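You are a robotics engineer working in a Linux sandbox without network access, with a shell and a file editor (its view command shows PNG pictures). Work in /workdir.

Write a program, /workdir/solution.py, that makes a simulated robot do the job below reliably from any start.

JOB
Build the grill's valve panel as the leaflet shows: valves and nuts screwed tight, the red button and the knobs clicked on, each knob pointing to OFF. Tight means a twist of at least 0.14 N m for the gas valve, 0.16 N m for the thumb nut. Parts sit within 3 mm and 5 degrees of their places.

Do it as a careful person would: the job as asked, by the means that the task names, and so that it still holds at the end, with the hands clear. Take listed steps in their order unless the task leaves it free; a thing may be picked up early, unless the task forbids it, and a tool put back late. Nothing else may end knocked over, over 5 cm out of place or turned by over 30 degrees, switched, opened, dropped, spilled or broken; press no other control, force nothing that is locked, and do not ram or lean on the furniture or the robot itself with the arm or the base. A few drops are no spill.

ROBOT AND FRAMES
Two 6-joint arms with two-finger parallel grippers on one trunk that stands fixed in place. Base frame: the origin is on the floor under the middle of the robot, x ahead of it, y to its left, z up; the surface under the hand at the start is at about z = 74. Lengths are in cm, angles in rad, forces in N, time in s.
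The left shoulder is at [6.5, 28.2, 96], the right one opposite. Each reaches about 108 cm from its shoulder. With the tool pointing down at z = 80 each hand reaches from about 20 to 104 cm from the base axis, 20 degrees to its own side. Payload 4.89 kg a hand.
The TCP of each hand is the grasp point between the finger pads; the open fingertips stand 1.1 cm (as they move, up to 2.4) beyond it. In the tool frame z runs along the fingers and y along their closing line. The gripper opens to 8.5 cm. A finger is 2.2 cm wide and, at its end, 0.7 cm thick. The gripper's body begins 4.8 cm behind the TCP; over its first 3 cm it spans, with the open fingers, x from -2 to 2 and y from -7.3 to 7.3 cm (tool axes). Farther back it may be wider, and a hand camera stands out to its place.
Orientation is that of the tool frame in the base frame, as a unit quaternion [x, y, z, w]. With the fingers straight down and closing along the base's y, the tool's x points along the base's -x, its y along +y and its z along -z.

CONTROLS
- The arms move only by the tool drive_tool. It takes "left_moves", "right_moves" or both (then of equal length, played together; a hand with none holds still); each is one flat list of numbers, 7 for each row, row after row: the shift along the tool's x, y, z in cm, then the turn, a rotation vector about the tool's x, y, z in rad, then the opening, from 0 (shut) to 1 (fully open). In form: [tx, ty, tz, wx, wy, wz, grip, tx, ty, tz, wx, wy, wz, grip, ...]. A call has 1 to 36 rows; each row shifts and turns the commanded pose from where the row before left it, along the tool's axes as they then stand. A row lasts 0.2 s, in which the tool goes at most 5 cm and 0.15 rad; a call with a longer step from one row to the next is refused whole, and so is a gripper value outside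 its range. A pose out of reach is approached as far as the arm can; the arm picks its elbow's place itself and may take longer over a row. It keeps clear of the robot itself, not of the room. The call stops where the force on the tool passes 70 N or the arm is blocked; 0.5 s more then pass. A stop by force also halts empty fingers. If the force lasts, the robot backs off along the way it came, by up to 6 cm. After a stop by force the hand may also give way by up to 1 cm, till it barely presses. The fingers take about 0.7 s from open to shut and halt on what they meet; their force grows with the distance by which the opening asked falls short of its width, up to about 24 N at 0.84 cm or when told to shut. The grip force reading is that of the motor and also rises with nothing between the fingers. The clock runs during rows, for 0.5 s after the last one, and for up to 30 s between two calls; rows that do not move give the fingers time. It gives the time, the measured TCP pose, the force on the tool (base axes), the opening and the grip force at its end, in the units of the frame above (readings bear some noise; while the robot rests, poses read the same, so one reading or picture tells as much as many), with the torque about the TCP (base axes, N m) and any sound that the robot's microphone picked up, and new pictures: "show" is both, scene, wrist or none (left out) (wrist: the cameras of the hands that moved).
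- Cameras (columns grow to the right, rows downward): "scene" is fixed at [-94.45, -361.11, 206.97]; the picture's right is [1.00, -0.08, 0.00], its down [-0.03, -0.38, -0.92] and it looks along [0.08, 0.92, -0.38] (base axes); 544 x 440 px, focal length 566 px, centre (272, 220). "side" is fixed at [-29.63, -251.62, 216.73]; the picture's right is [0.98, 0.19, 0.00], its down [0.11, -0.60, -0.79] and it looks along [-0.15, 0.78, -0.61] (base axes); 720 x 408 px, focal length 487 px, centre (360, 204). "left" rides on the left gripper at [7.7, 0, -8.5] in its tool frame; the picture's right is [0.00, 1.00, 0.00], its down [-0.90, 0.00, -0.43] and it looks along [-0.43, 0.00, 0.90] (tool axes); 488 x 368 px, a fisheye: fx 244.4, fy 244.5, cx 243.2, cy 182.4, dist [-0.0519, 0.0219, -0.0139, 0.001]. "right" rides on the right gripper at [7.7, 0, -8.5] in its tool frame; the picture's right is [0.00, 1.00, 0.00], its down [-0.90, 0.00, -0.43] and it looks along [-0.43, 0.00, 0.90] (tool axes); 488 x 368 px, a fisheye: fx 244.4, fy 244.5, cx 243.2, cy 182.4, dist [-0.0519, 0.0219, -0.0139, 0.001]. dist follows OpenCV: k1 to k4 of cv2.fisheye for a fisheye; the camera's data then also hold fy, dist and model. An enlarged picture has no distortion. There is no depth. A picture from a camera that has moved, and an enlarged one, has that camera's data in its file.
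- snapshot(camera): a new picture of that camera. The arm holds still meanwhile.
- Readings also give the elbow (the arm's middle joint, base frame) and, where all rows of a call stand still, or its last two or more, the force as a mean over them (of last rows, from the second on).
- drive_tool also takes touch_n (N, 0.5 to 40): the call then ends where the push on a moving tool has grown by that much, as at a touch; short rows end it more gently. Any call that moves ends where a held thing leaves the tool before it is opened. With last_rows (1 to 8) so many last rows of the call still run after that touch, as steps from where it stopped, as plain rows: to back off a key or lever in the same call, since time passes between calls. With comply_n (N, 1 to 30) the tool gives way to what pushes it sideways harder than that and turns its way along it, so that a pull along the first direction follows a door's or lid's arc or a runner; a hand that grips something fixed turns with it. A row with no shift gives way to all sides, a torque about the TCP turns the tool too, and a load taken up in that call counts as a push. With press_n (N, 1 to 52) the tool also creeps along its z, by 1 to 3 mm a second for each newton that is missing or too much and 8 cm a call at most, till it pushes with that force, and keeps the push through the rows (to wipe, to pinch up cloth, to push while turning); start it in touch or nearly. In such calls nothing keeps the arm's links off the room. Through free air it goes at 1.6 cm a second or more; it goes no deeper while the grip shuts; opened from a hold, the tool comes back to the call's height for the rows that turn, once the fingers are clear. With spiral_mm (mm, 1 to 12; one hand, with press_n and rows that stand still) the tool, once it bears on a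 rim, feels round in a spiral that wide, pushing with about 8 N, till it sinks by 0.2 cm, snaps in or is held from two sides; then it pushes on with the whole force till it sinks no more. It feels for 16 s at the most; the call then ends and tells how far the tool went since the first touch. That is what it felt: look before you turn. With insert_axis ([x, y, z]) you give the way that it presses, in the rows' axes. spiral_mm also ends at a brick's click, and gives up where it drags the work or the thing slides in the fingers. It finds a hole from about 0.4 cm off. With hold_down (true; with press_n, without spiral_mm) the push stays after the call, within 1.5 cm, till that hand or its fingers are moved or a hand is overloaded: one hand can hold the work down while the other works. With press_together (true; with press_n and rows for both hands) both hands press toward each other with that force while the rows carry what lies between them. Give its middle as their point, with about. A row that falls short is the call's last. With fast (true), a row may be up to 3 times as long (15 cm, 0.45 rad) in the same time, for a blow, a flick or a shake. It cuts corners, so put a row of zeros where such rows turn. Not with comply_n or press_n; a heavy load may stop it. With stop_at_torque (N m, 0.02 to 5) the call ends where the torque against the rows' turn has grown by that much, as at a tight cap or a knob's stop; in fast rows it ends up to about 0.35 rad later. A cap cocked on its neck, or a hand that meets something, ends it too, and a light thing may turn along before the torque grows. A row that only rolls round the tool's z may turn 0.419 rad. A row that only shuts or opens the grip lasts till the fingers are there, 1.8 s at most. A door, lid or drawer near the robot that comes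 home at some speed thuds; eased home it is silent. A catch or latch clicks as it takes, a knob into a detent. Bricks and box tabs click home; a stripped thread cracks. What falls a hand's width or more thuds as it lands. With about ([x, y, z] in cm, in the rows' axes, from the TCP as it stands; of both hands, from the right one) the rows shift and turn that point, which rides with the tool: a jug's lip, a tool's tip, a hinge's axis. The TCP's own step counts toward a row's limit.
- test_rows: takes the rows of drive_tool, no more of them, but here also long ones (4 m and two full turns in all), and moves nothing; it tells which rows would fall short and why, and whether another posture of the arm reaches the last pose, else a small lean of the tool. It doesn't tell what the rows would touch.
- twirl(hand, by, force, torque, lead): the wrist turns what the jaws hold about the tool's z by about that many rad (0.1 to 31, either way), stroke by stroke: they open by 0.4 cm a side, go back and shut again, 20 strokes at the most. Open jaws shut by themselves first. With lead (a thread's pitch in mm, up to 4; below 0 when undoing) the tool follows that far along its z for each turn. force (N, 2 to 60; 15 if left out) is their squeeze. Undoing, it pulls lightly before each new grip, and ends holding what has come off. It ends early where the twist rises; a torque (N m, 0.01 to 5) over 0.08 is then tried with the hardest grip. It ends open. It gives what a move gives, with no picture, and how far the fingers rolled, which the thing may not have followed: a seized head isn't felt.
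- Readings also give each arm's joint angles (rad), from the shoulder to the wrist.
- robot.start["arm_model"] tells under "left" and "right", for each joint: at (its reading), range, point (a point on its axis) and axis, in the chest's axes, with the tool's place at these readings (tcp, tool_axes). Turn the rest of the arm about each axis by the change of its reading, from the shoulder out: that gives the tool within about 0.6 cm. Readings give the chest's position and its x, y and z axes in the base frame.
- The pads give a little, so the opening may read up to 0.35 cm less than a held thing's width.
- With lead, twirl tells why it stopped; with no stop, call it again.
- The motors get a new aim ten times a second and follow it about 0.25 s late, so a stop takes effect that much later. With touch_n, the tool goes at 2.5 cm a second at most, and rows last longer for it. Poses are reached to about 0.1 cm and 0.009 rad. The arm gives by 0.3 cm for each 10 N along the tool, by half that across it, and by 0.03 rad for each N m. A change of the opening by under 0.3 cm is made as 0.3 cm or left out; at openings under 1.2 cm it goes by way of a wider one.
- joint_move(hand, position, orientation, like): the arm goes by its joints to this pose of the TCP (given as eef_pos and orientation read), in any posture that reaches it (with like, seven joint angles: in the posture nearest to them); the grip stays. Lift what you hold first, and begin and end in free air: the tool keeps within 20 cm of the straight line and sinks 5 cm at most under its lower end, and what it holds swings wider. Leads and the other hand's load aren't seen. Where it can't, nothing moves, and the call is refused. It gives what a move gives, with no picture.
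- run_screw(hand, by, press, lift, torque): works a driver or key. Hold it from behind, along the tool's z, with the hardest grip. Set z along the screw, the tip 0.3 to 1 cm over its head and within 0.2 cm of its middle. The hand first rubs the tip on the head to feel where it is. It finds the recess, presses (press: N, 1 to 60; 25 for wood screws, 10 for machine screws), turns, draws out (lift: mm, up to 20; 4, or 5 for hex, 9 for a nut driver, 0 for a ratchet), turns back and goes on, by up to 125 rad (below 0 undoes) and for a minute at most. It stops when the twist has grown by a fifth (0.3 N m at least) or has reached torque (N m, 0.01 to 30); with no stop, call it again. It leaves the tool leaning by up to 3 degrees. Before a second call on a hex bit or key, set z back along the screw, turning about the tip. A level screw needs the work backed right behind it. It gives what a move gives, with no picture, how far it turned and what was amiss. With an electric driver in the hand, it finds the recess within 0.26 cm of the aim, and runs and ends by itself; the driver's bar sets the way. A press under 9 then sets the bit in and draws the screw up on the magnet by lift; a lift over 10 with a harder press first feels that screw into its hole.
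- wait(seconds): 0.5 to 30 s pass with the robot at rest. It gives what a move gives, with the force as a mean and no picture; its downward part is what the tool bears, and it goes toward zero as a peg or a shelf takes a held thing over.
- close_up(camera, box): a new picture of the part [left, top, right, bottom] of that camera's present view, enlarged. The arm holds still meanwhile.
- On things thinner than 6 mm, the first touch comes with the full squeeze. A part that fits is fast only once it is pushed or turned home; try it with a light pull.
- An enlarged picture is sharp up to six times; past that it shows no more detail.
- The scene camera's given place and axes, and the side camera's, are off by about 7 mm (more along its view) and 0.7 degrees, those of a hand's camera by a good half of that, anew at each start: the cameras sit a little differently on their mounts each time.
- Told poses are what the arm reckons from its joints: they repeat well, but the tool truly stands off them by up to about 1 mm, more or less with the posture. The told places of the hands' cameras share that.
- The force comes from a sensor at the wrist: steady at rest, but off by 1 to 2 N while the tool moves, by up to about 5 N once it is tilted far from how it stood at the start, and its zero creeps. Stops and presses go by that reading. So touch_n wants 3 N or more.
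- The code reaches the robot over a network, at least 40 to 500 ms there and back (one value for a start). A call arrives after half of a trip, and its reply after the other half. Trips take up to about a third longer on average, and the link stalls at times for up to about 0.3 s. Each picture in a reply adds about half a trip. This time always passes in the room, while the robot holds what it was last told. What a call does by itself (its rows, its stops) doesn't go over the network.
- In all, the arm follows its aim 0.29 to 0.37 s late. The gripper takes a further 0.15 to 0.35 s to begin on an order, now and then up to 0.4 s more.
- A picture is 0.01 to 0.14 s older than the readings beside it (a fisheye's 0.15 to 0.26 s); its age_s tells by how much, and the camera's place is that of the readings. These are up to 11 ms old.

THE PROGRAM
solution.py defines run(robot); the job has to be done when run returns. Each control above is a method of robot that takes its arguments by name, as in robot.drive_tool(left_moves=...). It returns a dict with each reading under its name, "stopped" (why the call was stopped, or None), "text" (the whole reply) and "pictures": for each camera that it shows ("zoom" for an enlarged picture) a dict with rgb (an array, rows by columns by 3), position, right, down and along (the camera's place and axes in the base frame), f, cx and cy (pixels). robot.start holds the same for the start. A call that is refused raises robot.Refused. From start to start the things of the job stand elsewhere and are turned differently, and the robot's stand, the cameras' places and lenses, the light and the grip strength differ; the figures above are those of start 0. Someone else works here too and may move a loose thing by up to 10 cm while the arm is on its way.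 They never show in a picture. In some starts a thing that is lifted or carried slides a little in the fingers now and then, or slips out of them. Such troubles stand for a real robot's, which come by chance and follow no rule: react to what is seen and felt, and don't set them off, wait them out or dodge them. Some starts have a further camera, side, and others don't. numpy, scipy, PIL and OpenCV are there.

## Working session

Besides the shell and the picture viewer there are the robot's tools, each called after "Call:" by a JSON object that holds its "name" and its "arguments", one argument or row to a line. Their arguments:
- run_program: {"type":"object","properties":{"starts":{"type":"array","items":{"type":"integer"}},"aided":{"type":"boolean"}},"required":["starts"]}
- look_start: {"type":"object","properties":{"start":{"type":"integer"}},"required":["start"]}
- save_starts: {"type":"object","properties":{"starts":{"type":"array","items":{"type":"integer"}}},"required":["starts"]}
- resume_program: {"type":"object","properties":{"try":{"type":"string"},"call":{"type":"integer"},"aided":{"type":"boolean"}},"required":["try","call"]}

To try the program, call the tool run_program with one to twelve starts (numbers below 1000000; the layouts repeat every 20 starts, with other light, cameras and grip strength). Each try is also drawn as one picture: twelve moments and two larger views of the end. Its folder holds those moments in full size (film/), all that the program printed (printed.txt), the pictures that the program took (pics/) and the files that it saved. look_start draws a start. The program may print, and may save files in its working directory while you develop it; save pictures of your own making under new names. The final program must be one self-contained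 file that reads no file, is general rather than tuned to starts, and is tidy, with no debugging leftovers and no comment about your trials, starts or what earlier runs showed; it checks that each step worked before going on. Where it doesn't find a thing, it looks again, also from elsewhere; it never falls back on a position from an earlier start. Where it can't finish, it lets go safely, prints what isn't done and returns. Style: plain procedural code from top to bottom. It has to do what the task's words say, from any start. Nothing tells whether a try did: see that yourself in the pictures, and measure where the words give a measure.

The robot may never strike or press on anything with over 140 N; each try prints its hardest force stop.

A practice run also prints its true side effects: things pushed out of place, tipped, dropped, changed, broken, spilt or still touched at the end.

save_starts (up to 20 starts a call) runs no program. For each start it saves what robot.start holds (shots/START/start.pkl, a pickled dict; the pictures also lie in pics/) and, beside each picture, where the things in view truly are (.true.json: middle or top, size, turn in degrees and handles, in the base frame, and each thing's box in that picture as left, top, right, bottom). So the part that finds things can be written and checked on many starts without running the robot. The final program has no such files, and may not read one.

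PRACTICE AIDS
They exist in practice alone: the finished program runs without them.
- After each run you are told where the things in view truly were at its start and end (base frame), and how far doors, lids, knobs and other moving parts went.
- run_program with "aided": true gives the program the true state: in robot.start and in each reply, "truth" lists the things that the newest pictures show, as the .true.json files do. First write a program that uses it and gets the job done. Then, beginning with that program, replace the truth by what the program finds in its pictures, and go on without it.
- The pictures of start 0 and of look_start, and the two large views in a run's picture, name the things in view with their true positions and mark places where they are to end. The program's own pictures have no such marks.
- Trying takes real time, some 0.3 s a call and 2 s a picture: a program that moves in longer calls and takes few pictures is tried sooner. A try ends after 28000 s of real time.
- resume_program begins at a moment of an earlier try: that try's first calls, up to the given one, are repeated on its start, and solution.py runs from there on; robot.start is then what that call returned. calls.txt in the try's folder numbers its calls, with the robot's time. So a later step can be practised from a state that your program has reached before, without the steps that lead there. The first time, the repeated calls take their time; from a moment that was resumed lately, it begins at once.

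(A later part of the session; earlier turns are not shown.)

Call:
{"name": "run_program", "arguments": {
  "starts": [400,401,402,403,404,405,406,407,408,409],
  "aided": true
}}

```text
start 400: the program ran to its end; ended at 2246 s after 623 calls; force stops 0; side effects: none; picture: runs/042_start400/film.png
truly, at the start (base frame, cm): gas manifold middle [52.8, -5.6, 78.7], turned 99.0 degrees; sealing washer middle [48.2, 15.2, 76.2], turned -82.0 degrees; sealing washer middle [54.0, 16.0, 76.2], turned -82.0 degrees; sealing washer middle [59.7, 16.7, 76.2], turned -82.0 degrees; fascia plate middle [39.2, -5.2, 74.8], turned -87.0 degrees; gas valve middle [49.5, 25.0, 75.3], turned 99.0 degrees; gas valve middle [45.6, 32.5, 75.3], turned 3.0 degrees; gas valve middle [37.4, 20.7, 75.3], turned 151.0 degrees; thumb nut middle [62.5, -25.5, 74.7], turned 86.0 degrees; thumb nut middle [31.8, -6.3, 74.7], turned -76.0 degrees; control knob middle [57.3, -28.1, 75.2], turned -22.0 degrees; control knob middle [49.8, -27.2, 75.2], turned -180.0 degrees; control knob middle [39.4, -27.0, 75.2], turned 1.0 degrees; spark button middle [70.3, -37.0, 74.9], turned -9.0 degrees; peg board middle [54.0, 16.0, 75.3], turned -82.0 degrees; wire trivet middle [60.0, 54.3, 75.5], turned -90.0 degrees
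truly, at the end (base frame, cm): gas manifold middle [52.9, -5.6, 78.7], turned 95.0 degrees; sealing washer middle [52.5, -1.6, 78.8], turned -96.0 degrees; fascia plate middle [39.2, -5.2, 74.8], turned -87.0 degrees; gas valve middle [62.0, -2.3, 75.3], turned -7.0 degrees; gas valve middle [53.7, -14.4, 81.4], turned -80.0 degrees; gas valve middle [53.1, -8.0, 81.4], turned -141.0 degrees; thumb nut middle [62.5, -25.5, 74.7], turned 86.0 degrees; thumb nut middle [31.8, -6.3, 74.7], turned -76.0 degrees; control knob middle [57.3, -28.1, 75.2], turned -22.0 degrees; control knob middle [49.8, -27.2, 75.2], turned -180.0 degrees; control knob middle [39.4, -27.0, 75.2], turned 1.0 degrees; spark button middle [70.3, -37.0, 74.9], turned -9.0 degrees; wire trivet middle [60.0, 54.3, 75.5], turned -90.0 degrees; blueberry dish middle [41.0, 54.8, 76.6], turned -90.0 degrees; dough round middle [43.0, 77.9, 75.8], turned 25.0 degrees; dough round middle [35.6, 77.9, 75.8], turned -44.0 degrees
Trying again: dropped the washer.
Trying again: dropped the valve.
Trying again: dropped the valve.
Trying again: the valve slipped out of the fingers.
Trying again: dropped the valve.
Trying again: the valve is not where it should be.
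Trying again: dropped the valve.
Trying again: dropped the valve.
Trying again: dropped the valve.
Trying again: dropped the valve.
Trying again: dropped the valve.
Trying again: the valve slipped out of the fingers.
Not done: valve, plate, nut, nut, knob, knob, knob, button

start 401: the program ran to its end; ended at 2413 s after 703 calls; force stops 0; side effects: none; picture: runs/042_start401/film.png
truly, at the start (base frame, cm): gas manifold middle [55.4, -1.8, 78.7], turned 98.0 degrees; sealing washer middle [51.5, 21.5, 76.2], turned -102.0 degrees; sealing washer middle [57.2, 20.3, 76.2], turned -102.0 degrees; sealing washer middle [62.9, 19.0, 76.2], turned -102.0 degrees; fascia plate middle [37.1, 12.9, 74.8], turned -93.0 degrees; gas valve middle [49.2, 39.6, 75.3], turned 32.0 degrees; gas valve middle [37.5, 34.7, 75.3], turned 11.0 degrees; gas valve middle [58.2, 40.1, 75.3], turned -16.0 degrees; thumb nut middle [35.9, -19.7, 74.7], turned 111.0 degrees; thumb nut middle [41.4, -27.6, 74.7], turned 60.0 degrees; control knob middle [64.4, -20.8, 75.2], turned 159.0 degrees; control knob middle [56.6, -31.1, 75.2], turned 87.0 degrees; control knob middle [75.4, -23.0, 75.2], turned -176.0 degrees; spark button middle [39.3, -14.0, 74.9], turned -40.0 degrees; peg board middle [57.2, 20.3, 75.3], turned -102.0 degrees; leaflet middle [80.1, 10.4, 87.3], turned -89.0 degrees
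truly, at the end (base frame, cm): gas manifold middle [55.4, -1.5, 78.7], turned 93.0 degrees; fascia plate middle [55.4, -1.6, 81.2], turned 92.0 degrees; gas valve middle [55.5, -3.9, 81.4], turned 152.0 degrees; gas valve middle [55.8, -10.3, 81.4], turned 6.0 degrees; gas valve middle [55.3, 2.5, 81.4], turned -113.0 degrees; thumb nut middle [54.8, 12.1, 82.8], turned 170.0 degrees; thumb nut middle [56.0, -15.1, 82.8], turned 27.0 degrees; control knob middle [55.3, 2.5, 83.6], turned 93.0 degrees; control knob middle [55.8, -10.3, 83.6], turned 93.0 degrees; control knob middle [55.5, -3.9, 83.6], turned 92.0 degrees; spark button middle [55.0, 7.9, 83.3], turned 152.0 degrees; wire trivet middle [60.0, 64.3, 75.5], turned -90.0 degrees; blueberry dish middle [41.0, 64.8, 76.6], turned -90.0 degrees; dough round middle [43.0, 87.9, 75.8], turned 25.0 degrees
Trying again: dropped the washer.
Trying again: the valve slipped out of the fingers.
Trying again: dropped the valve.
Trying again: dropped the nut.
Trying again: dropped the button.
Trying again: dropped the button.
Trying again: dropped the button.
The panel is built.

start 402: the program ran to its end; ended at 2525 s after 637 calls; force stops 0; side effects: none; picture: runs/042_start402/film.png
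truly, at the start (base frame, cm): gas manifold middle [51.7, -2.2, 78.7], turned -97.0 degrees; sealing washer middle [40.6, 26.0, 76.2], turned -89.0 degrees; sealing washer middle [46.4, 26.2, 76.2], turned -89.0 degrees; sealing washer middle [52.2, 26.3, 76.2], turned -89.0 degrees; fascia plate middle [32.1, 1.2, 74.8], turned -87.0 degrees; gas valve middle [30.8, 25.2, 75.3], turned -41.0 degrees; gas valve middle [45.7, 33.8, 75.3], turned -13.0 degrees; gas valve middle [53.0, 36.8, 75.3], turned -144.0 degrees; thumb nut middle [60.4, -23.3, 74.7], turned 111.0 degrees; thumb nut middle [37.3, -32.5, 74.7], turned -82.0 degrees; control knob middle [39.8, -27.0, 75.2], turned -121.0 degrees; control knob middle [51.1, -23.3, 75.2], turned -151.0 degrees; control knob middle [40.6, -14.5, 75.2], turned 180.0 degrees; spark button middle [45.9, -29.0, 74.9], turned 128.0 degrees; peg board middle [46.4, 26.2, 75.3], turned -89.0 degrees; leaflet middle [70.5, 2.3, 87.3], turned -92.0 degrees
truly, at the end (base frame, cm): gas manifold middle [51.3, -2.1, 78.7], turned -102.0 degrees; sealing washer middle [53.0, 6.5, 78.8], turned -48.0 degrees; sealing washer middle [51.8, 0.3, 78.8], turned -72.0 degrees; sealing washer middle [50.5, -6.0, 78.8], turned -48.0 degrees; fascia plate middle [51.4, -2.0, 81.2], turned -101.0 degrees; gas valve middle [51.8, 0.3, 81.4], turned 25.0 degrees; gas valve middle [50.5, -6.0, 81.4], turned 157.0 degrees; gas valve middle [53.1, 6.5, 81.4], turned 51.0 degrees; thumb nut middle [48.6, -15.4, 82.8], turned 75.0 degrees; thumb nut middle [54.1, 11.2, 82.8], turned -99.0 degrees; control knob middle [51.8, 0.3, 83.6], turned -101.0 degrees; control knob middle [53.1, 6.5, 83.6], turned -101.0 degrees; control knob middle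 [50.5, -6.0, 83.6], turned -102.0 degrees; spark button middle [49.5, -11.3, 83.3], turned 176.0 degrees
Trying again: dropped the valve.
Trying again: dropped the valve.
Trying again: dropped the valve.
Trying again: the valve slipped out of the fingers.
Trying again: dropped the valve.
Trying again: dropped the valve.
The panel is built.

start 403: the program ran to its end; ended at 2667 s after 737 calls; force stops 0; side effects: none; picture: runs/042_start403/film.png
truly, at the start (base frame, cm): gas manifold middle [45.0, 9.1, 78.7], turned -98.0 degrees; sealing washer middle [42.4, 31.5, 76.2], turned -83.0 degrees; sealing washer middle [48.2, 32.3, 76.2], turned -83.0 degrees; sealing washer middle [53.9, 33.0, 76.2], turned -83.0 degrees; fascia plate middle [31.2, 15.2, 74.8], turned 85.0 degrees; gas valve middle [62.3, 46.3, 75.3], turned -8.0 degrees; gas valve middle [41.6, 41.5, 75.3], turned 111.0 degrees; gas valve middle [56.3, 24.3, 75.3], turned 175.0 degrees; thumb nut middle [43.2, -16.2, 74.7], turned 113.0 degrees; thumb nut middle [54.9, -21.7, 74.7], turned -17.0 degrees; control knob middle [33.1, -20.0, 75.2], turned 163.0 degrees; control knob middle [46.7, -22.2, 75.2], turned 5.0 degrees; control knob middle [47.2, -10.3, 75.2], turned -106.0 degrees; spark button middle [57.5, 4.5, 74.9], turned -13.0 degrees; peg board middle [48.2, 32.3, 75.3], turned -83.0 degrees; leaflet middle [75.9, 6.1, 87.3], turned -107.0 degrees
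truly, at the end (base frame, cm): gas manifold middle [44.4, 9.2, 78.7], turned -106.0 degrees; sealing washer middle [43.3, 5.3, 78.8], turned 73.0 degrees; sealing washer middle [46.8, 17.6, 78.8], turned -71.0 degrees; sealing washer middle [45.1, 11.6, 78.8], turned -105.0 degrees; fascia plate middle [44.4, 9.1, 81.2], turned -106.0 degrees; gas valve middle [46.9, 17.7, 81.4], turned -11.0 degrees; gas valve middle [45.1, 11.5, 81.4], turned 75.0 degrees; gas valve middle [43.3, 5.4, 81.4], turned -133.0 degrees; thumb nut middle [48.2, 22.3, 82.8], turned 113.0 degrees; thumb nut middle [40.6, -3.9, 82.8], turned -26.0 degrees; control knob middle [43.3, 5.4, 83.6], turned -106.0 degrees; control knob middle [45.1, 11.5, 83.6], turned -105.0 degrees; control knob middle [46.9, 17.7, 83.6], turned -106.0 degrees; spark button middle [41.8, 0.2, 83.3], turned 36.0 degrees; wire trivet middle [55.0, 69.3, 75.5], turned -90.0 degrees; blueberry dish middle [36.0, 69.8, 76.6], turned -90.0 degrees
Trying again: dropped the washer.
Trying again: dropped the valve.
Trying again: the valve slipped out of the fingers.
Trying again: the valve slipped out of the fingers.
Trying again: dropped the valve.
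Trying again: dropped the valve.
Trying again: dropped the valve.
Trying again: dropped the plate.
Trying again: the plate is not where it should be.
The panel is built.

start 404: the program ran to its end; ended at 2469 s after 683 calls; force stops 0; side effects: none; picture: runs/042_start404/film.png
truly, at the start (base frame, cm): gas manifold middle [52.3, -4.1, 78.7], turned -79.0 degrees; sealing washer middle [40.7, 16.5, 76.2], turned -90.0 degrees; sealing washer middle [46.5, 16.5, 76.2], turned -90.0 degrees; sealing washer middle [52.3, 16.5, 76.2], turned -90.0 degrees; fascia plate middle [32.9, 3.0, 74.8], turned -92.0 degrees; gas valve middle [56.7, 24.4, 75.3], turned 63.0 degrees; gas valve middle [46.0, 23.4, 75.3], turned 74.0 degrees; gas valve middle [61.0, 33.9, 75.3], turned -50.0 degrees; thumb nut middle [37.7, -30.7, 74.7], turned 116.0 degrees; thumb nut middle [41.2, -14.7, 74.7], turned 31.0 degrees; control knob middle [32.1, -18.5, 75.2], turned 39.0 degrees; control knob middle [51.0, -27.0, 75.2], turned -109.0 degrees; control knob middle [67.5, -32.5, 75.2], turned -113.0 degrees; spark button middle [32.8, -36.9, 74.9], turned -144.0 degrees; peg board middle [46.5, 16.5, 75.3], turned -90.0 degrees; leaflet middle [74.0, 3.1, 87.3], turned -83.0 degrees
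truly, at the end (base frame, cm): gas manifold middle [52.0, -4.0, 78.7], turned -81.0 degrees; fascia plate middle [52.1, -4.0, 81.2], turned -81.0 degrees; gas valve middle [52.7, -8.0, 81.4], turned -47.0 degrees; gas valve middle [51.7, -1.7, 81.4], turned 101.0 degrees; gas valve middle [50.6, 4.7, 81.4], turned -48.0 degrees; thumb nut middle [49.9, 9.4, 82.8], turned 155.0 degrees; thumb nut middle [54.2, -17.5, 82.8], turned -1.0 degrees; control knob middle [51.7, -1.7, 83.6], turned -81.0 degrees; control knob middle [52.7, -8.0, 83.6], turned -81.0 degrees; control knob middle [50.6, 4.7, 83.6], turned -81.0 degrees; spark button middle [53.5, -13.3, 83.3], turned 171.0 degrees; wire trivet middle [55.0, 54.3, 75.5], turned -90.0 degrees; blueberry dish middle [36.0, 54.8, 76.6], turned -90.0 degrees; dough round middle [38.0, 77.9, 75.8], turned 25.0 degrees; leaflet middle [76.3, 83.5, 87.3], turned -90.0 degrees; dough round middle [30.6, 77.9, 75.8], turned -44.0 degrees
Trying again: dropped the valve.
Trying again: dropped the valve.
Trying again: dropped the valve.
Trying again: dropped the valve.
Trying again: the valve slipped out of the fingers.
Trying again: the plate did not go onto its pin.
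Trying again: dropped the nut.
The panel is built.

start 405: the program ran to its end; ended at 1701 s after 453 calls; force stops 0; side effects: none; picture: runs/042_start405/film.png
truly, at the start (base frame, cm): gas manifold middle [56.3, 4.2, 78.7], turned -76.0 degrees; sealing washer middle [37.8, 27.3, 76.2], turned -92.0 degrees; sealing washer middle [43.6, 27.1, 76.2], turned -92.0 degrees; sealing washer middle [49.4, 26.9, 76.2], turned -92.0 degrees; fascia plate middle [38.7, 6.4, 74.8], turned -80.0 degrees; gas valve middle [59.7, 42.0, 75.3], turned 68.0 degrees; gas valve middle [39.2, 34.5, 75.3], turned 35.0 degrees; gas valve middle [56.4, 34.3, 75.3], turned 78.0 degrees; thumb nut middle [39.8, -30.2, 74.7], turned -12.0 degrees; thumb nut middle [70.7, -18.7, 74.7], turned 61.0 degrees; control knob middle [43.6, -22.8, 75.2], turned 129.0 degrees; control knob middle [43.2, -14.9, 75.2], turned 174.0 degrees; control knob middle [37.6, -20.0, 75.2], turned 87.0 degrees; spark button middle [51.3, -25.6, 74.9], turned 74.0 degrees; peg board middle [43.6, 27.1, 75.3], turned -92.0 degrees; leaflet middle [81.1, 7.8, 87.3], turned -93.0 degrees
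truly, at the end (base frame, cm): gas manifold middle [56.1, 4.4, 78.7], turned -80.0 degrees; sealing washer middle [55.6, 6.7, 78.8], turned -88.0 degrees; sealing washer middle [54.5, 13.1, 78.8], turned -143.0 degrees; sealing washer middle [56.7, 0.5, 78.8], turned -120.0 degrees; fascia plate middle [56.1, 4.4, 81.2], turned -80.0 degrees; gas valve middle [56.8, 0.4, 81.4], turned 14.0 degrees; gas valve middle [55.7, 6.7, 81.4], turned 44.0 degrees; gas valve middle [54.5, 13.0, 81.4], turned 74.0 degrees; thumb nut middle [53.7, 17.8, 82.8], turned 40.0 degrees; thumb nut middle [58.5, -9.0, 82.8], turned 45.0 degrees; control knob middle [55.7, 6.7, 83.6], turned -79.0 degrees; control knob middle [56.8, 0.4, 83.6], turned -80.0 degrees; control knob middle [54.5, 13.0, 83.6], turned -80.0 degrees; spark button middle [57.7, -4.9, 83.3], turned 21.0 degrees; wire trivet middle [60.0, 64.3, 75.5], turned -90.0 degrees; blueberry dish middle [41.0, 64.8, 76.6], turned -90.0 degrees
Trying again: dropped the valve.
Trying again: the fingers did not get the knob.
The panel is built.

start 406: the program ran to its end; ended at 2611 s after 762 calls; force stops 0; side effects: none; picture: runs/042_start406/film.png
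truly, at the start (base frame, cm): gas manifold middle [46.2, 4.4, 78.7], turned -100.0 degrees; sealing washer middle [35.7, 26.5, 76.2], turned -90.0 degrees; sealing washer middle [41.5, 26.5, 76.2], turned -90.0 degrees; sealing washer middle [47.3, 26.5, 76.2], turned -90.0 degrees; fascia plate middle [31.4, 6.5, 74.8], turned 99.0 degrees; gas valve middle [27.6, 32.5, 75.3], turned 21.0 degrees; gas valve middle [53.9, 28.0, 75.3], turned -115.0 degrees; gas valve middle [33.4, 42.9, 75.3], turned 37.0 degrees; thumb nut middle [33.0, -23.8, 74.7], turned -44.0 degrees; thumb nut middle [66.3, -22.2, 74.7], turned -107.0 degrees; control knob middle [25.1, -26.4, 75.2], turned 36.0 degrees; control knob middle [30.2, -17.8, 75.2], turned 161.0 degrees; control knob middle [39.1, -25.1, 75.2], turned 59.0 degrees; spark button middle [44.9, -14.5, 74.9], turned -134.0 degrees; leaflet middle [70.0, 5.1, 87.3], turned -83.0 degrees; peg board middle [41.5, 26.5, 75.3], turned -90.0 degrees
truly, at the end (base frame, cm): gas manifold middle [45.9, 4.4, 78.7], turned -109.0 degrees; fascia plate middle [45.9, 4.5, 81.2], turned -109.0 degrees; gas valve middle [46.6, 6.7, 81.4], turned 76.0 degrees; gas valve middle [44.6, 0.6, 81.4], turned 106.0 degrees; gas valve middle [48.7, 12.8, 81.4], turned 47.0 degrees; thumb nut middle [50.3, 17.3, 82.8], turned 31.0 degrees; thumb nut middle [41.4, -8.4, 82.8], turned 61.0 degrees; control knob middle [44.6, 0.6, 83.6], turned -109.0 degrees; control knob middle [46.6, 6.7, 83.6], turned -109.0 degrees; control knob middle [48.7, 12.8, 83.6], turned -109.0 degrees; spark button middle [42.8, -4.5, 83.3], turned -3.0 degrees; wire trivet middle [50.0, 64.3, 75.5], turned -90.0 degrees; blueberry dish middle [31.0,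 64.8, 76.6], turned -90.0 degrees
Trying again: dropped the valve.
Trying again: no valve is to be seen.
Trying again: dropped the valve.
Trying again: dropped the nut.
Trying again: dropped the nut.
Trying again: dropped the nut.
Trying again: the nut is not where it should be.
Trying again: the nut is not where it should be.
The panel is built.

start 407: the program ran to its end; ended at 2255 s after 616 calls; force stops 0; side effects: none; picture: runs/042_start407/film.png
truly, at the start (base frame, cm): gas manifold middle [48.0, -1.2, 78.7], turned -86.0 degrees; sealing washer middle [40.9, 19.3, 76.2], turned -88.0 degrees; sealing washer middle [46.7, 19.5, 76.2], turned -88.0 degrees; sealing washer middle [52.5, 19.7, 76.2], turned -88.0 degrees; fascia plate middle [25.2, 7.3, 74.8], turned -94.0 degrees; gas valve middle [52.8, 40.2, 75.3], turned 53.0 degrees; gas valve middle [43.1, 33.9, 75.3], turned 138.0 degrees; gas valve middle [49.4, 48.7, 75.3], turned -92.0 degrees; thumb nut middle [27.3, -24.5, 74.7], turned -46.0 degrees; thumb nut middle [59.0, -27.8, 74.7], turned -140.0 degrees; control knob middle [35.1, -4.8, 75.2], turned 35.0 degrees; control knob middle [35.3, -12.8, 75.2], turned -133.0 degrees; control knob middle [51.6, -23.7, 75.2], turned 67.0 degrees; spark button middle [44.4, -21.0, 74.9], turned -56.0 degrees; leaflet middle [70.1, -2.1, 87.3], turned -81.0 degrees; peg board middle [46.7, 19.5, 75.3], turned -88.0 degrees
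truly, at the end (base frame, cm): gas manifold middle [47.8, -0.8, 78.7], turned -89.0 degrees; fascia plate middle [47.8, -0.8, 81.2], turned -89.0 degrees; gas valve middle [47.9, -4.8, 81.4], turned 7.0 degrees; gas valve middle [47.8, 1.6, 81.4], turned 94.0 degrees; gas valve middle [47.7, 8.0, 81.4], turned -116.0 degrees; thumb nut middle [47.6, 12.8, 82.8], turned -68.0 degrees; thumb nut middle [48.0, -14.4, 82.8], turned -161.0 degrees; control knob middle [47.8, 1.6, 83.6], turned -89.0 degrees; control knob middle [47.7, 8.0, 83.6], turned -89.0 degrees; control knob middle [47.9, -4.8, 83.6], turned -90.0 degrees; spark button middle [48.0, -10.2, 83.3], turned -145.0 degrees; wire trivet middle [50.0, 64.3, 75.5], turned -90.0 degrees; blueberry dish middle [31.0, 64.8, 76.6], turned -90.0 degrees
Trying again: dropped the valve.
Trying again: the valve slipped out of the fingers.
Trying again: dropped the nut.
Trying again: dropped the knob.
Trying again: dropped the knob.
The panel is built.

start 408: the program ran to its end; ended at 3987 s after 1010 calls; force stops 0; side effects: vp knob1 on the floor; picture: runs/042_start408/film.png
truly, at the start (base frame, cm): gas manifold middle [56.7, 0.1, 78.7], turned 100.0 degrees; sealing washer middle [51.5, 25.2, 76.2], turned -87.0 degrees; sealing washer middle [57.3, 25.6, 76.2], turned -87.0 degrees; sealing washer middle [63.1, 25.9, 76.2], turned -87.0 degrees; fascia plate middle [40.3, -0.1, 74.8], turned -90.0 degrees; gas valve middle [38.6, 25.5, 75.3], turned 65.0 degrees; gas valve middle [57.3, 33.5, 75.3], turned -59.0 degrees; gas valve middle [55.1, 40.4, 75.3], turned 9.0 degrees; thumb nut middle [43.6, -34.1, 74.7], turned 160.0 degrees; thumb nut middle [60.4, -19.4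, 74.7], turned 92.0 degrees; control knob middle [71.3, -32.8, 75.2], turned 164.0 degrees; control knob middle [48.3, -23.2, 75.2], turned 45.0 degrees; control knob middle [64.4, -24.8, 75.2], turned 27.0 degrees; spark button middle [68.9, 6.0, 74.9], turned 133.0 degrees; peg board middle [57.3, 25.6, 75.3], turned -87.0 degrees; leaflet middle [84.2, -2.7, 87.3], turned -90.0 degrees
truly, at the end (base frame, cm): gas manifold middle [56.6, 0.4, 78.7], turned 94.0 degrees; fascia plate middle [56.5, 0.5, 81.2], turned 94.0 degrees; gas valve middle [57.2, -8.4, 81.4], turned 8.0 degrees; gas valve middle [56.3, 4.4, 81.4], turned -112.0 degrees; gas valve middle [56.7, -2.0, 81.4], turned 39.0 degrees; thumb nut middle [57.5, -13.2, 82.8], turned 117.0 degrees; thumb nut middle [55.6, 13.9, 82.8], turned 4.0 degrees; control knob middle [56.7, -2.0, 83.6], turned 94.0 degrees; control knob middle [25.5, -23.8, 1.2], turned -105.0 degrees; control knob middle [57.2, -8.4, 83.6], turned 94.0 degrees; spark button middle [68.9, 6.0, 74.9], turned 133.0 degrees; blueberry dish middle [46.0, 59.8, 76.6], turned -90.0 degrees; wire trivet middle [65.0, 59.3, 75.5], turned -90.0 degrees; dough round middle [48.0, 82.9, 75.8], turned 25.0 degrees; dough round middle [40.6, 82.9, 75.8], turned -44.0 degrees; dough round middle [48.0, 90.5, 75.8], turned 2.0 degrees
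Trying again: dropped the valve.
Trying again: the valve is not where it should be.
Trying again: dropped the valve.
Trying again: dropped the nut.
Trying again: dropped the knob.
Trying again: dropped the knob.
Trying again: no knob is to be seen.
Trying again: the fingers met something on their way to the knob.
Trying again: no knob is to be seen.
Trying again: the knob is not where it should be.
Trying again: no knob is to be seen.
Trying again: the knob is not where it should be.
Trying again: no knob is to be seen.
Trying again: the knob is not where it should be.
Not done: knob, button

start 409: the program ran to its end; ended at 2367 s after 673 calls; force stops 0; side effects: none; picture: runs/042_start409/film.png
truly, at the start (base frame, cm): gas manifold middle [50.4, -11.3, 78.7], turned 106.0 degrees; sealing washer middle [43.7, 14.1, 76.2], turned -115.0 degrees; sealing washer middle [49.0, 11.6, 76.2], turned -115.0 degrees; sealing washer middle [54.2, 9.1, 76.2], turned -115.0 degrees; fascia plate middle [30.9, 2.2, 74.8], turned -83.0 degrees; gas valve middle [60.3, 22.1, 75.3], turned -133.0 degrees; gas valve middle [44.5, 32.1, 75.3], turned 111.0 degrees; gas valve middle [55.0, 31.5, 75.3], turned -50.0 degrees; thumb nut middle [34.5, -38.8, 74.7], turned -76.0 degrees; thumb nut middle [65.0, -30.2, 74.7], turned 52.0 degrees; control knob middle [50.6, -34.5, 75.2], turned 72.0 degrees; control knob middle [53.5, -42.1, 75.2], turned 5.0 degrees; control knob middle [34.8, -20.9, 75.2], turned -173.0 degrees; spark button middle [57.6, -32.6, 74.9], turned -127.0 degrees; peg board middle [49.0, 11.6, 75.3], turned -115.0 degrees; leaflet middle [75.8, -5.2, 87.3], turned -87.0 degrees
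truly, at the end (base frame, cm): gas manifold middle [50.3, -11.2, 78.7], turned 106.0 degrees; fascia plate middle [50.4, -11.3, 81.2], turned 105.0 degrees; gas valve middle [50.9, -13.5, 81.4], turned -101.0 degrees; gas valve middle [49.2, -7.4, 81.4], turned -97.0 degrees; thumb nut middle [46.6, 1.9, 82.8], turned -90.0 degrees; thumb nut middle [53.9, -24.3, 82.8], turned 6.0 degrees; control knob middle [49.2, -7.4, 83.6], turned 106.0 degrees; control knob middle [52.7, -19.7, 83.6], turned 106.0 degrees; control knob middle [50.9, -13.5, 83.6], turned 105.0 degrees; spark button middle [47.8, -2.2, 83.3], turned -148.0 degrees; wire trivet middle [55.0, 49.3, 75.5], turned -90.0 degrees; blueberry dish middle [36.0, 49.8, 76.6], turned -90.0 degrees; dough round middle [38.0, 72.9, 75.8], turned 25.0 degrees; leaflet middle [76.4, 78.5, 87.3], turned -90.0 degrees; dough round middle [38.0, 80.5, 75.8], turned 2.0 degrees; dough round middle [30.6, 72.9, 75.8], turned -44.0 degrees
Trying again: dropped the washer.
Trying again: dropped the washer.
Trying again: dropped the valve.
Trying again: the fingers did not get the nut.
Trying again: dropped the knob.
Trying again: dropped the knob.
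The panel is built.
```

```bash
cd /workdir && for s in 400 401 402 403 404 407; do grep -n -B5 "valve slipped out" runs/042_start$s/log.txt | cut -c1-210 | sed "s/^/$s /" ; done | grep -v "   fit" | cut -c1-200
```

```text
400 491-   #304 t 1157.6 l [48.22 20.25 83.25] y71.5 t32.6 F [-0.3 -0.2 -1.7] T [ 0.15  0.02 -0.08] w 4.4
400 492-   #305 t 1158.9 l [48.23 20.34 83.23] y71.5 t32.9 F [ 0.  -0.7 -1.9] T [ 0.22  0.03 -0.04] w 4.4
400 493-   #306 t 1163.2 l [49.59 24.29 76.77] y71.7 t32.9 F [-0.6 -0.7 -0.8] T [ 0.12 -0.02 -0.09] w 4.4
400 494-   #307 t 1165.5 l [49.58 24.28 76.78] y71.6 t32.7 F [-0.7 -0.8 -0.9] T [ 0.19 -0.05 -0.11] w 2.97
400 495-   #308 t 1167.2 l [48.89 22.42 79.73] y71.6 t32.7 F [ 0.5 -0.3 -1.8] T [ 0.17  0.09 -0.03] w 0.0 stopped in row 4 (left hand): the held thing left the tool; the commanded pose is now the meas
400 496:Trying again: the valve slipped out of the fingers.
400 --
400 885-   #616 t 2224.3 l [62.16 -4.43 83.2 ] y95.4 t32.6 F [ 0.8 -1.  -1. ] T [ 0.17  0.16 -0.05] w 4.4
400 886-   #617 t 2228.6 l [61.73 -0.26 76.71] y95.4 t32.6 F [ 0.5 -0.9 -1.1] T [ 0.18  0.12 -0.09] w 4.4
400 887-   #618 t 2231.1 l [61.74 -0.28 76.73] y95.4 t32.6 F [ 0.8 -0.7 -1.1] T [ 0.17  0.15 -0.07] w 2.97
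400 888-   #619 t 2233.0 l [61.93 -2.16 79.76] y95.4 t32.6 F [ 0.6 -0.9 -1.8] T [ 0.24  0.15 -0.07] w 0.0 stopped in row 4 (left hand): the held thing left the tool; the commanded pose is now the meas
400 889:Trying again: the valve slipped out of the fingers.
401 262-   #151 t 353.3 l [54.23 41.26 83.24] y-16.2 t32.5 F [-1.5  0.3  0.2] T [ 0.02 -0.18 -0.03] w 4.41
401 263-   #152 t 354.2 l [54.19 41.3  83.24] y-16.3 t32.9 F [-1.2  0.1  0.7] T [ 0.03 -0.11 -0.02] w 4.41
401 264-   #153 t 358.2 l [58.07 40.17 76.83] y-16.3 t32.9 F [-1.9  0.7  0.7] T [-0.01 -0.17 -0.04] w 4.41
401 265-   #154 t 359.9 l [58.06 40.17 76.81] y-16.4 t32.9 F [-1.8  0.5  0.6] T [-0.03 -0.17 -0.05] w 2.96
401 266-   #155 t 361.2 l [56.2  40.67 79.85] y-16.4 t33.0 F [-1.   0.4  0.2] T [ 0.01 -0.11 -0.07] w 0.0 stopped in row 4 (left hand): the held thing left the tool; the commanded pose is now the meas
401 267:Trying again: the valve slipped out of the fingers.
402 450-   #289 t 1033.8 l [35.52 29.37 83.52] y-32.3 t0.2 F [-0.4  0.   0.3] T [ 0.02 -0.06 -0.01] w 3.92
402 451-   #290 t 1035.0 l [35.48 29.28 83.63] y-32.3 t0.2 F [-0.3  0.   0.1] T [ 0.02 -0.04 -0.02] w 3.92
402 452-   #291 t 1038.8 l [35.45 29.25 77.02] y-32.3 t0.2 F [ 0.  -0.1  0.5] T [ 0.05 -0.01  0.01] w 3.92
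402 453-   #292 t 1040.8 l [35.45 29.25 77.02] y-32.3 t0.2 F [-0.2 -0.1  0.8] T [0.06 0.01 0.  ] w 2.55
402 454-   #293 t 1042.7 l [35.41 29.26 79.99] y-32.3 t0.2 F [-0.1 -0.3  0.1] T [ 0.06  0.   -0.03] w 0.0 stopped in row 4 (left hand): the held thing left the tool; the commanded pose is now the meas
402 455:Trying again: the valve slipped out of the fingers.
403 458-   #267 t 922.0 l [53.94  5.87 83.3 ] y-20.0 t0.1 F [ 1.   0.3 -0.3] T [-0.06  0.13 -0.03] w 4.41
403 459-   #268 t 923.2 l [54.02  5.77 83.31] y-20.0 t0.5 F [ 0.9 -0.4 -0.4] T [ 0.05  0.12 -0.04] w 4.41
403 460-   #269 t 927.0 l [54.06  5.73 76.82] y-20.0 t0.5 F [ 1.1 -0.2  0.4] T [ 0.01  0.16 -0.01] w 4.41
403 461-   #270 t 929.2 l [54.07  5.82 76.86] y-20.3 t0.2 F [ 0.2 -0.2  0.6] T [-0.06  0.02 -0.03] w 2.96
403 462-   #271 t 931.0 l [54.03  5.83 79.79] y-20.1 t0.2 F [1.3 0.7 0.1] T [-0.11  0.19 -0.04] w 0.0 stopped in row 4 (left hand): the held thing left the tool; the commanded pose is now the measured
403 463:Trying again: the valve slipped out of the fingers.
403 --
403 520-   #317 t 1077.9 r [51.87  5.97 84.37] y-80.3 t32.4 F [ 0.4 -0.5  0.3] T [ 0.11 -0.02 -0.01] w 4.45
403 521-   #318 t 1079.2 r [51.83  5.85 84.37] y-80.3 t32.8 F [ 0.2 -0.2  0. ] T [ 0.05 -0.03 -0.02] w 4.45
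403 522-   #319 t 1084.0 r [52.63  1.15 76.88] y-80.3 t32.8 F [0.1 0.4 0.5] T [ 0.02 -0.03 -0.01] w 4.41
403 523-   #320 t 1086.0 r [52.64  1.16 76.89] y-80.3 t32.8 F [-0.1  0.5  0.6] T [ 0.02 -0.06  0.01] w 2.96
403 524-   #321 t 1087.7 r [52.35  3.05 79.83] y-80.3 t32.8 F [ 0.3 -0.4 -0.3] T [ 0.06 -0.06  0.  ] w 0.0 stopped in row 4 (right hand): the held thing left the tool; the commanded pose is now the me
403 525:Trying again: the valve slipped out of the fingers.
404 540-   #345 t 1212.0 l [52.31 28.3  83.31] y-53.4 t32.7 F [ 0.4 -0.4  1.2] T [0.07 0.02 0.01] w 4.44
404 541-   #346 t 1216.0 l [54.81 24.96 76.93] y-53.4 t32.7 F [-0.3 -0.3  1.4] T [ 0.07 -0.04  0.06] w 4.44
404 542-   #347 t 1217.8 l [54.8  24.95 76.89] y-53.2 t32.6 F [ 0.  -0.3  1.3] T [ 0.06 -0.05  0.04] w 2.96
404 543-   #348 t 1219.4 l [53.66 26.55 79.87] y-53.2 t32.5 F [ 0.3 -0.5 -0.2] T [0.07 0.   0.01] w 2.96
404 544-   #349 t 1222.8 l [54.08 26.98 80.18] y-1.4 t40.2 F [ 1.4  1.2 -0.4] T [-0.08  0.19 -0.08] w 0.0 stopped in row 12 (left hand): the held thing left the tool; the commanded pose is now the mea
404 545:Trying again: the valve slipped out of the fingers.
407 352-   #205 t 641.2 l [45.55 33.65 83.65] y0.0 t0.3 F [-0.2 -0.1  1.3] T [ 0.01 -0.02  0.  ] w 3.91
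407 353-   #206 t 644.7 l [45.55 33.64 77.02] y0.0 t0.3 F [-0.8 -0.2  1.5] T [ 0.02 -0.1   0.01] w 3.91
407 354-   #207 t 646.4 l [45.55 33.63 77.02] y0.0 t0.3 F [-0.6 -0.6  1.9] T [ 0.03 -0.07  0.01] w 2.55
407 355-   #208 t 647.8 l [45.53 33.63 80.  ] y0.0 t0.3 F [-0.1 -0.4  1.1] T [ 0.05 -0.01 -0.02] w 0.61 stopped in row 4 (left hand): the held thing left the tool; the commanded pose is now the measur
407 356:Trying again: the valve slipped out of the fingers.
```

```bash
cd /workdir && ls src && grep -n "ATTEMPTS" src/*.py && wc -l src/*.py
```

```text
a_head.py
b_geom.py
c_shape.py
d_parts.py
e_fit.py
f_find.py
g_arm.py
h_room.py
i_look.py
j_hand.py
k_steps.py
src/k_steps.py:13:ATTEMPTS = 10
src/k_steps.py:248:    while bench["todo"] and bench["failures"] < ATTEMPTS:
   16 src/a_head.py
   56 src/b_geom.py
  110 src/c_shape.py
   86 src/d_parts.py
  130 src/e_fit.py
  173 src/f_find.py
  212 src/g_arm.py
  101 src/h_room.py
  174 src/i_look.py
  211 src/j_hand.py
  263 src/k_steps.py
 1532 total
```

```bash
cd /workdir && cat src/a_*.py src/b_*.py src/c_*.py
```

```text
"""Build the grill's valve panel: washers, gas valves, fascia plate, thumb nuts, knobs and spark button.

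The hand cameras find the parts by their colour and measure them by fitting their edges. Each part is taken
from above, sighted against its pin, lowered by feel, screwed or clicked home, and then checked in a picture.
Lengths are in cm, angles in rad, forces in N.
"""
import cv2
import numpy as np
from scipy.spatial import cKDTree
from scipy.spatial.transform import Rotation


class Trouble(Exception):
    """A step did not go as planned."""


# ---------------------------------------------------------------------------
# Poses (4 x 4 matrices, cm)
# ---------------------------------------------------------------------------


def frame(position=(0, 0, 0), turn=(0, 0, 0)):
    """A pose from a position and a rotation vector."""
    pose = np.eye(4)
    pose[:3, :3] = Rotation.from_rotvec(turn).as_matrix()
    pose[:3, 3] = position
    return pose


def upright(position, yaw=0.0):
    return frame(position, (0, 0, yaw))


def inverse(pose):
    return np.linalg.inv(pose)


def carry(pose, points):
    """Points of the pose's own frame, given in the frame around it."""
    return np.asarray(points, float) @ pose[:3, :3].T + pose[:3, 3]


def shifted(pose, shift):
    moved = pose.copy()
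    moved[:3, 3] += shift
    return moved


def yaw_of(pose):
    return np.arctan2(pose[1, 0], pose[0, 0])


def tilt_of(pose):
    return np.arccos(np.clip(pose[2, 2], -1, 1))


def turn_of(pose):
    return Rotation.from_matrix(pose[:3, :3]).as_rotvec()


def wrap(angle):
    return (angle + np.pi) % (2 * np.pi) - np.pi


def norm(vectors):
    return np.linalg.norm(vectors, axis=-1)


def unit(vectors):
    return vectors / (norm(vectors)[..., None] + 1e-12)


# ---------------------------------------------------------------------------
# Shapes: convex solids, with points along their edges
# ---------------------------------------------------------------------------


def solid(low, high, smooth=False, trust=(1, 1, 1), spacing=0.2):
    """A convex solid between two level outlines that run counter-clockwise.

    trust weighs the edges of its bottom, its sides and its top in a fit.
    """
    low, high = np.asarray(low, float), np.asarray(high, float)
    sides = unit(np.cross(np.roll(low, -1, 0) - low, high - low))
    up = np.array([0.0, 0.0, 1.0])
    edges = []
    for i in range(len(low)):
        k = (i + 1) % len(low)
        for start, end, face, sharp, weight in (
                (low[i], low[k], -up, True, trust[0]),
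                (low[i], high[i], sides[i - 1], not smooth, trust[1]),
                (high[i], high[k], up, True, trust[2])):
            count = max(1, round(norm(end - start) / spacing))
            if weight:
                edges += [[*(start + (end - start) * (n + 0.5) / count), *unit(end - start),
                           *sides[i], *face, sharp, weight] for n in range(count)]
    normals = np.vstack([sides, up, -up])
    offsets = np.sum(normals * np.vstack([low, high[0], low[0]]), 1)
    return {"edges": np.reshape(edges, (-1, 14)), "normals": normals, "offsets": offsets,
            "corners": np.vstack([low, high])}


def outline(radius, z, corners=32):
    angles = (np.arange(corners) + 0.5) * 2 * np.pi / corners
    return np.stack([radius * np.cos(angles), radius * np.sin(angles), np.full(corners, z)], 1)


def cylinder(radius, z0, z1, top=None, trust=(1, 1, 1)):
    return solid(outline(radius, z0), outline(top or radius, z1), True, trust)


def disc(radius, z, trust=1):
    """The rim of a hole in a top face."""
    return cylinder(radius, z - 0.001, z, trust=(0, 0, trust))


def hole(radius, trust=1):
    """The rim of a hole in the underside."""
    return cylinder(radius, -0.001, 0, trust=(trust, 0, 0))


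def block(x0, x1, y0, y1, z0, z1, trust=(1, 1, 1), spacing=0.4):
    low, high = ([(x0, y0, z), (x1, y0, z), (x1, y1, z), (x0, y1, z)] for z in (z0, z1))
    return solid(low, high, False, trust, spacing)


def placed(shape, pose):
    """The solids of a shape, carried to a pose."""
    moved = []
    for part in shape:
        edges = part["edges"].copy()
        edges[:, :12] = (edges[:, :12].reshape(-1, 3) @ pose[:3, :3].T).reshape(-1, 12)
        edges[:, :3] += pose[:3, 3]
        normals = part["normals"] @ pose[:3, :3].T
        moved.append({"edges": edges, "normals": normals, "corners": carry(pose, part["corners"]),
                      "offsets": part["offsets"] + normals @ pose[:3, 3]})
    return moved


def row(shape, places):
    """Copies of a shape at places along x."""
    return [part for x in places for part in placed(shape, frame((x, 0, 0)))]


def corners_of(shape, pose):
    return carry(pose, np.vstack([part["corners"] for part in shape]))


def filled(shape):
    """Points that fill a shape."""
    clouds = []
    for part in shape:
        spans = zip(part["corners"].min(0), part["corners"].max(0))
        grid = np.meshgrid(*[np.linspace(low, high, min(40, 2 + int((high - low) / 0.4))) for low, high in spans])
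        grid = np.stack(grid, -1).reshape(-1, 3)
        clouds += [part["corners"], grid[np.all(grid @ part["normals"].T < part["offsets"] + 0.01, 1)]]
    return np.vstack(clouds)


def middle_of(shape, pose):
    volumes = [np.prod(np.ptp(part["corners"], axis=0)) for part in shape]
    return carry(pose, np.average([part["corners"].mean(0) for part in shape], 0, volumes))


def grounded(shape, pose):
    """The pose, shifted so that the shape rests on the level z = 0 with its middle over the origin."""
    return shifted(pose, (*-middle_of(shape, pose)[:2], -corners_of(shape, pose)[:, 2].min()))


def hidden(points, eye, shape):
    """Which points a solid of the shape hides from the eye."""
    covered = np.zeros(len(points), bool)
    for part in shape:
        room = part["offsets"] - 0.012 - points @ part["normals"].T
        rate = (eye - points) @ part["normals"].T
        share = room / np.where(np.abs(rate) < 1e-9, 1e-9, rate)
        enter = np.where(rate < 0, share, 0).max(1)
        leave = np.where(rate >= 0, share, 1).min(1)
        covered |= np.maximum(enter, 0) < np.minimum(leave, 1)
    return covered
```

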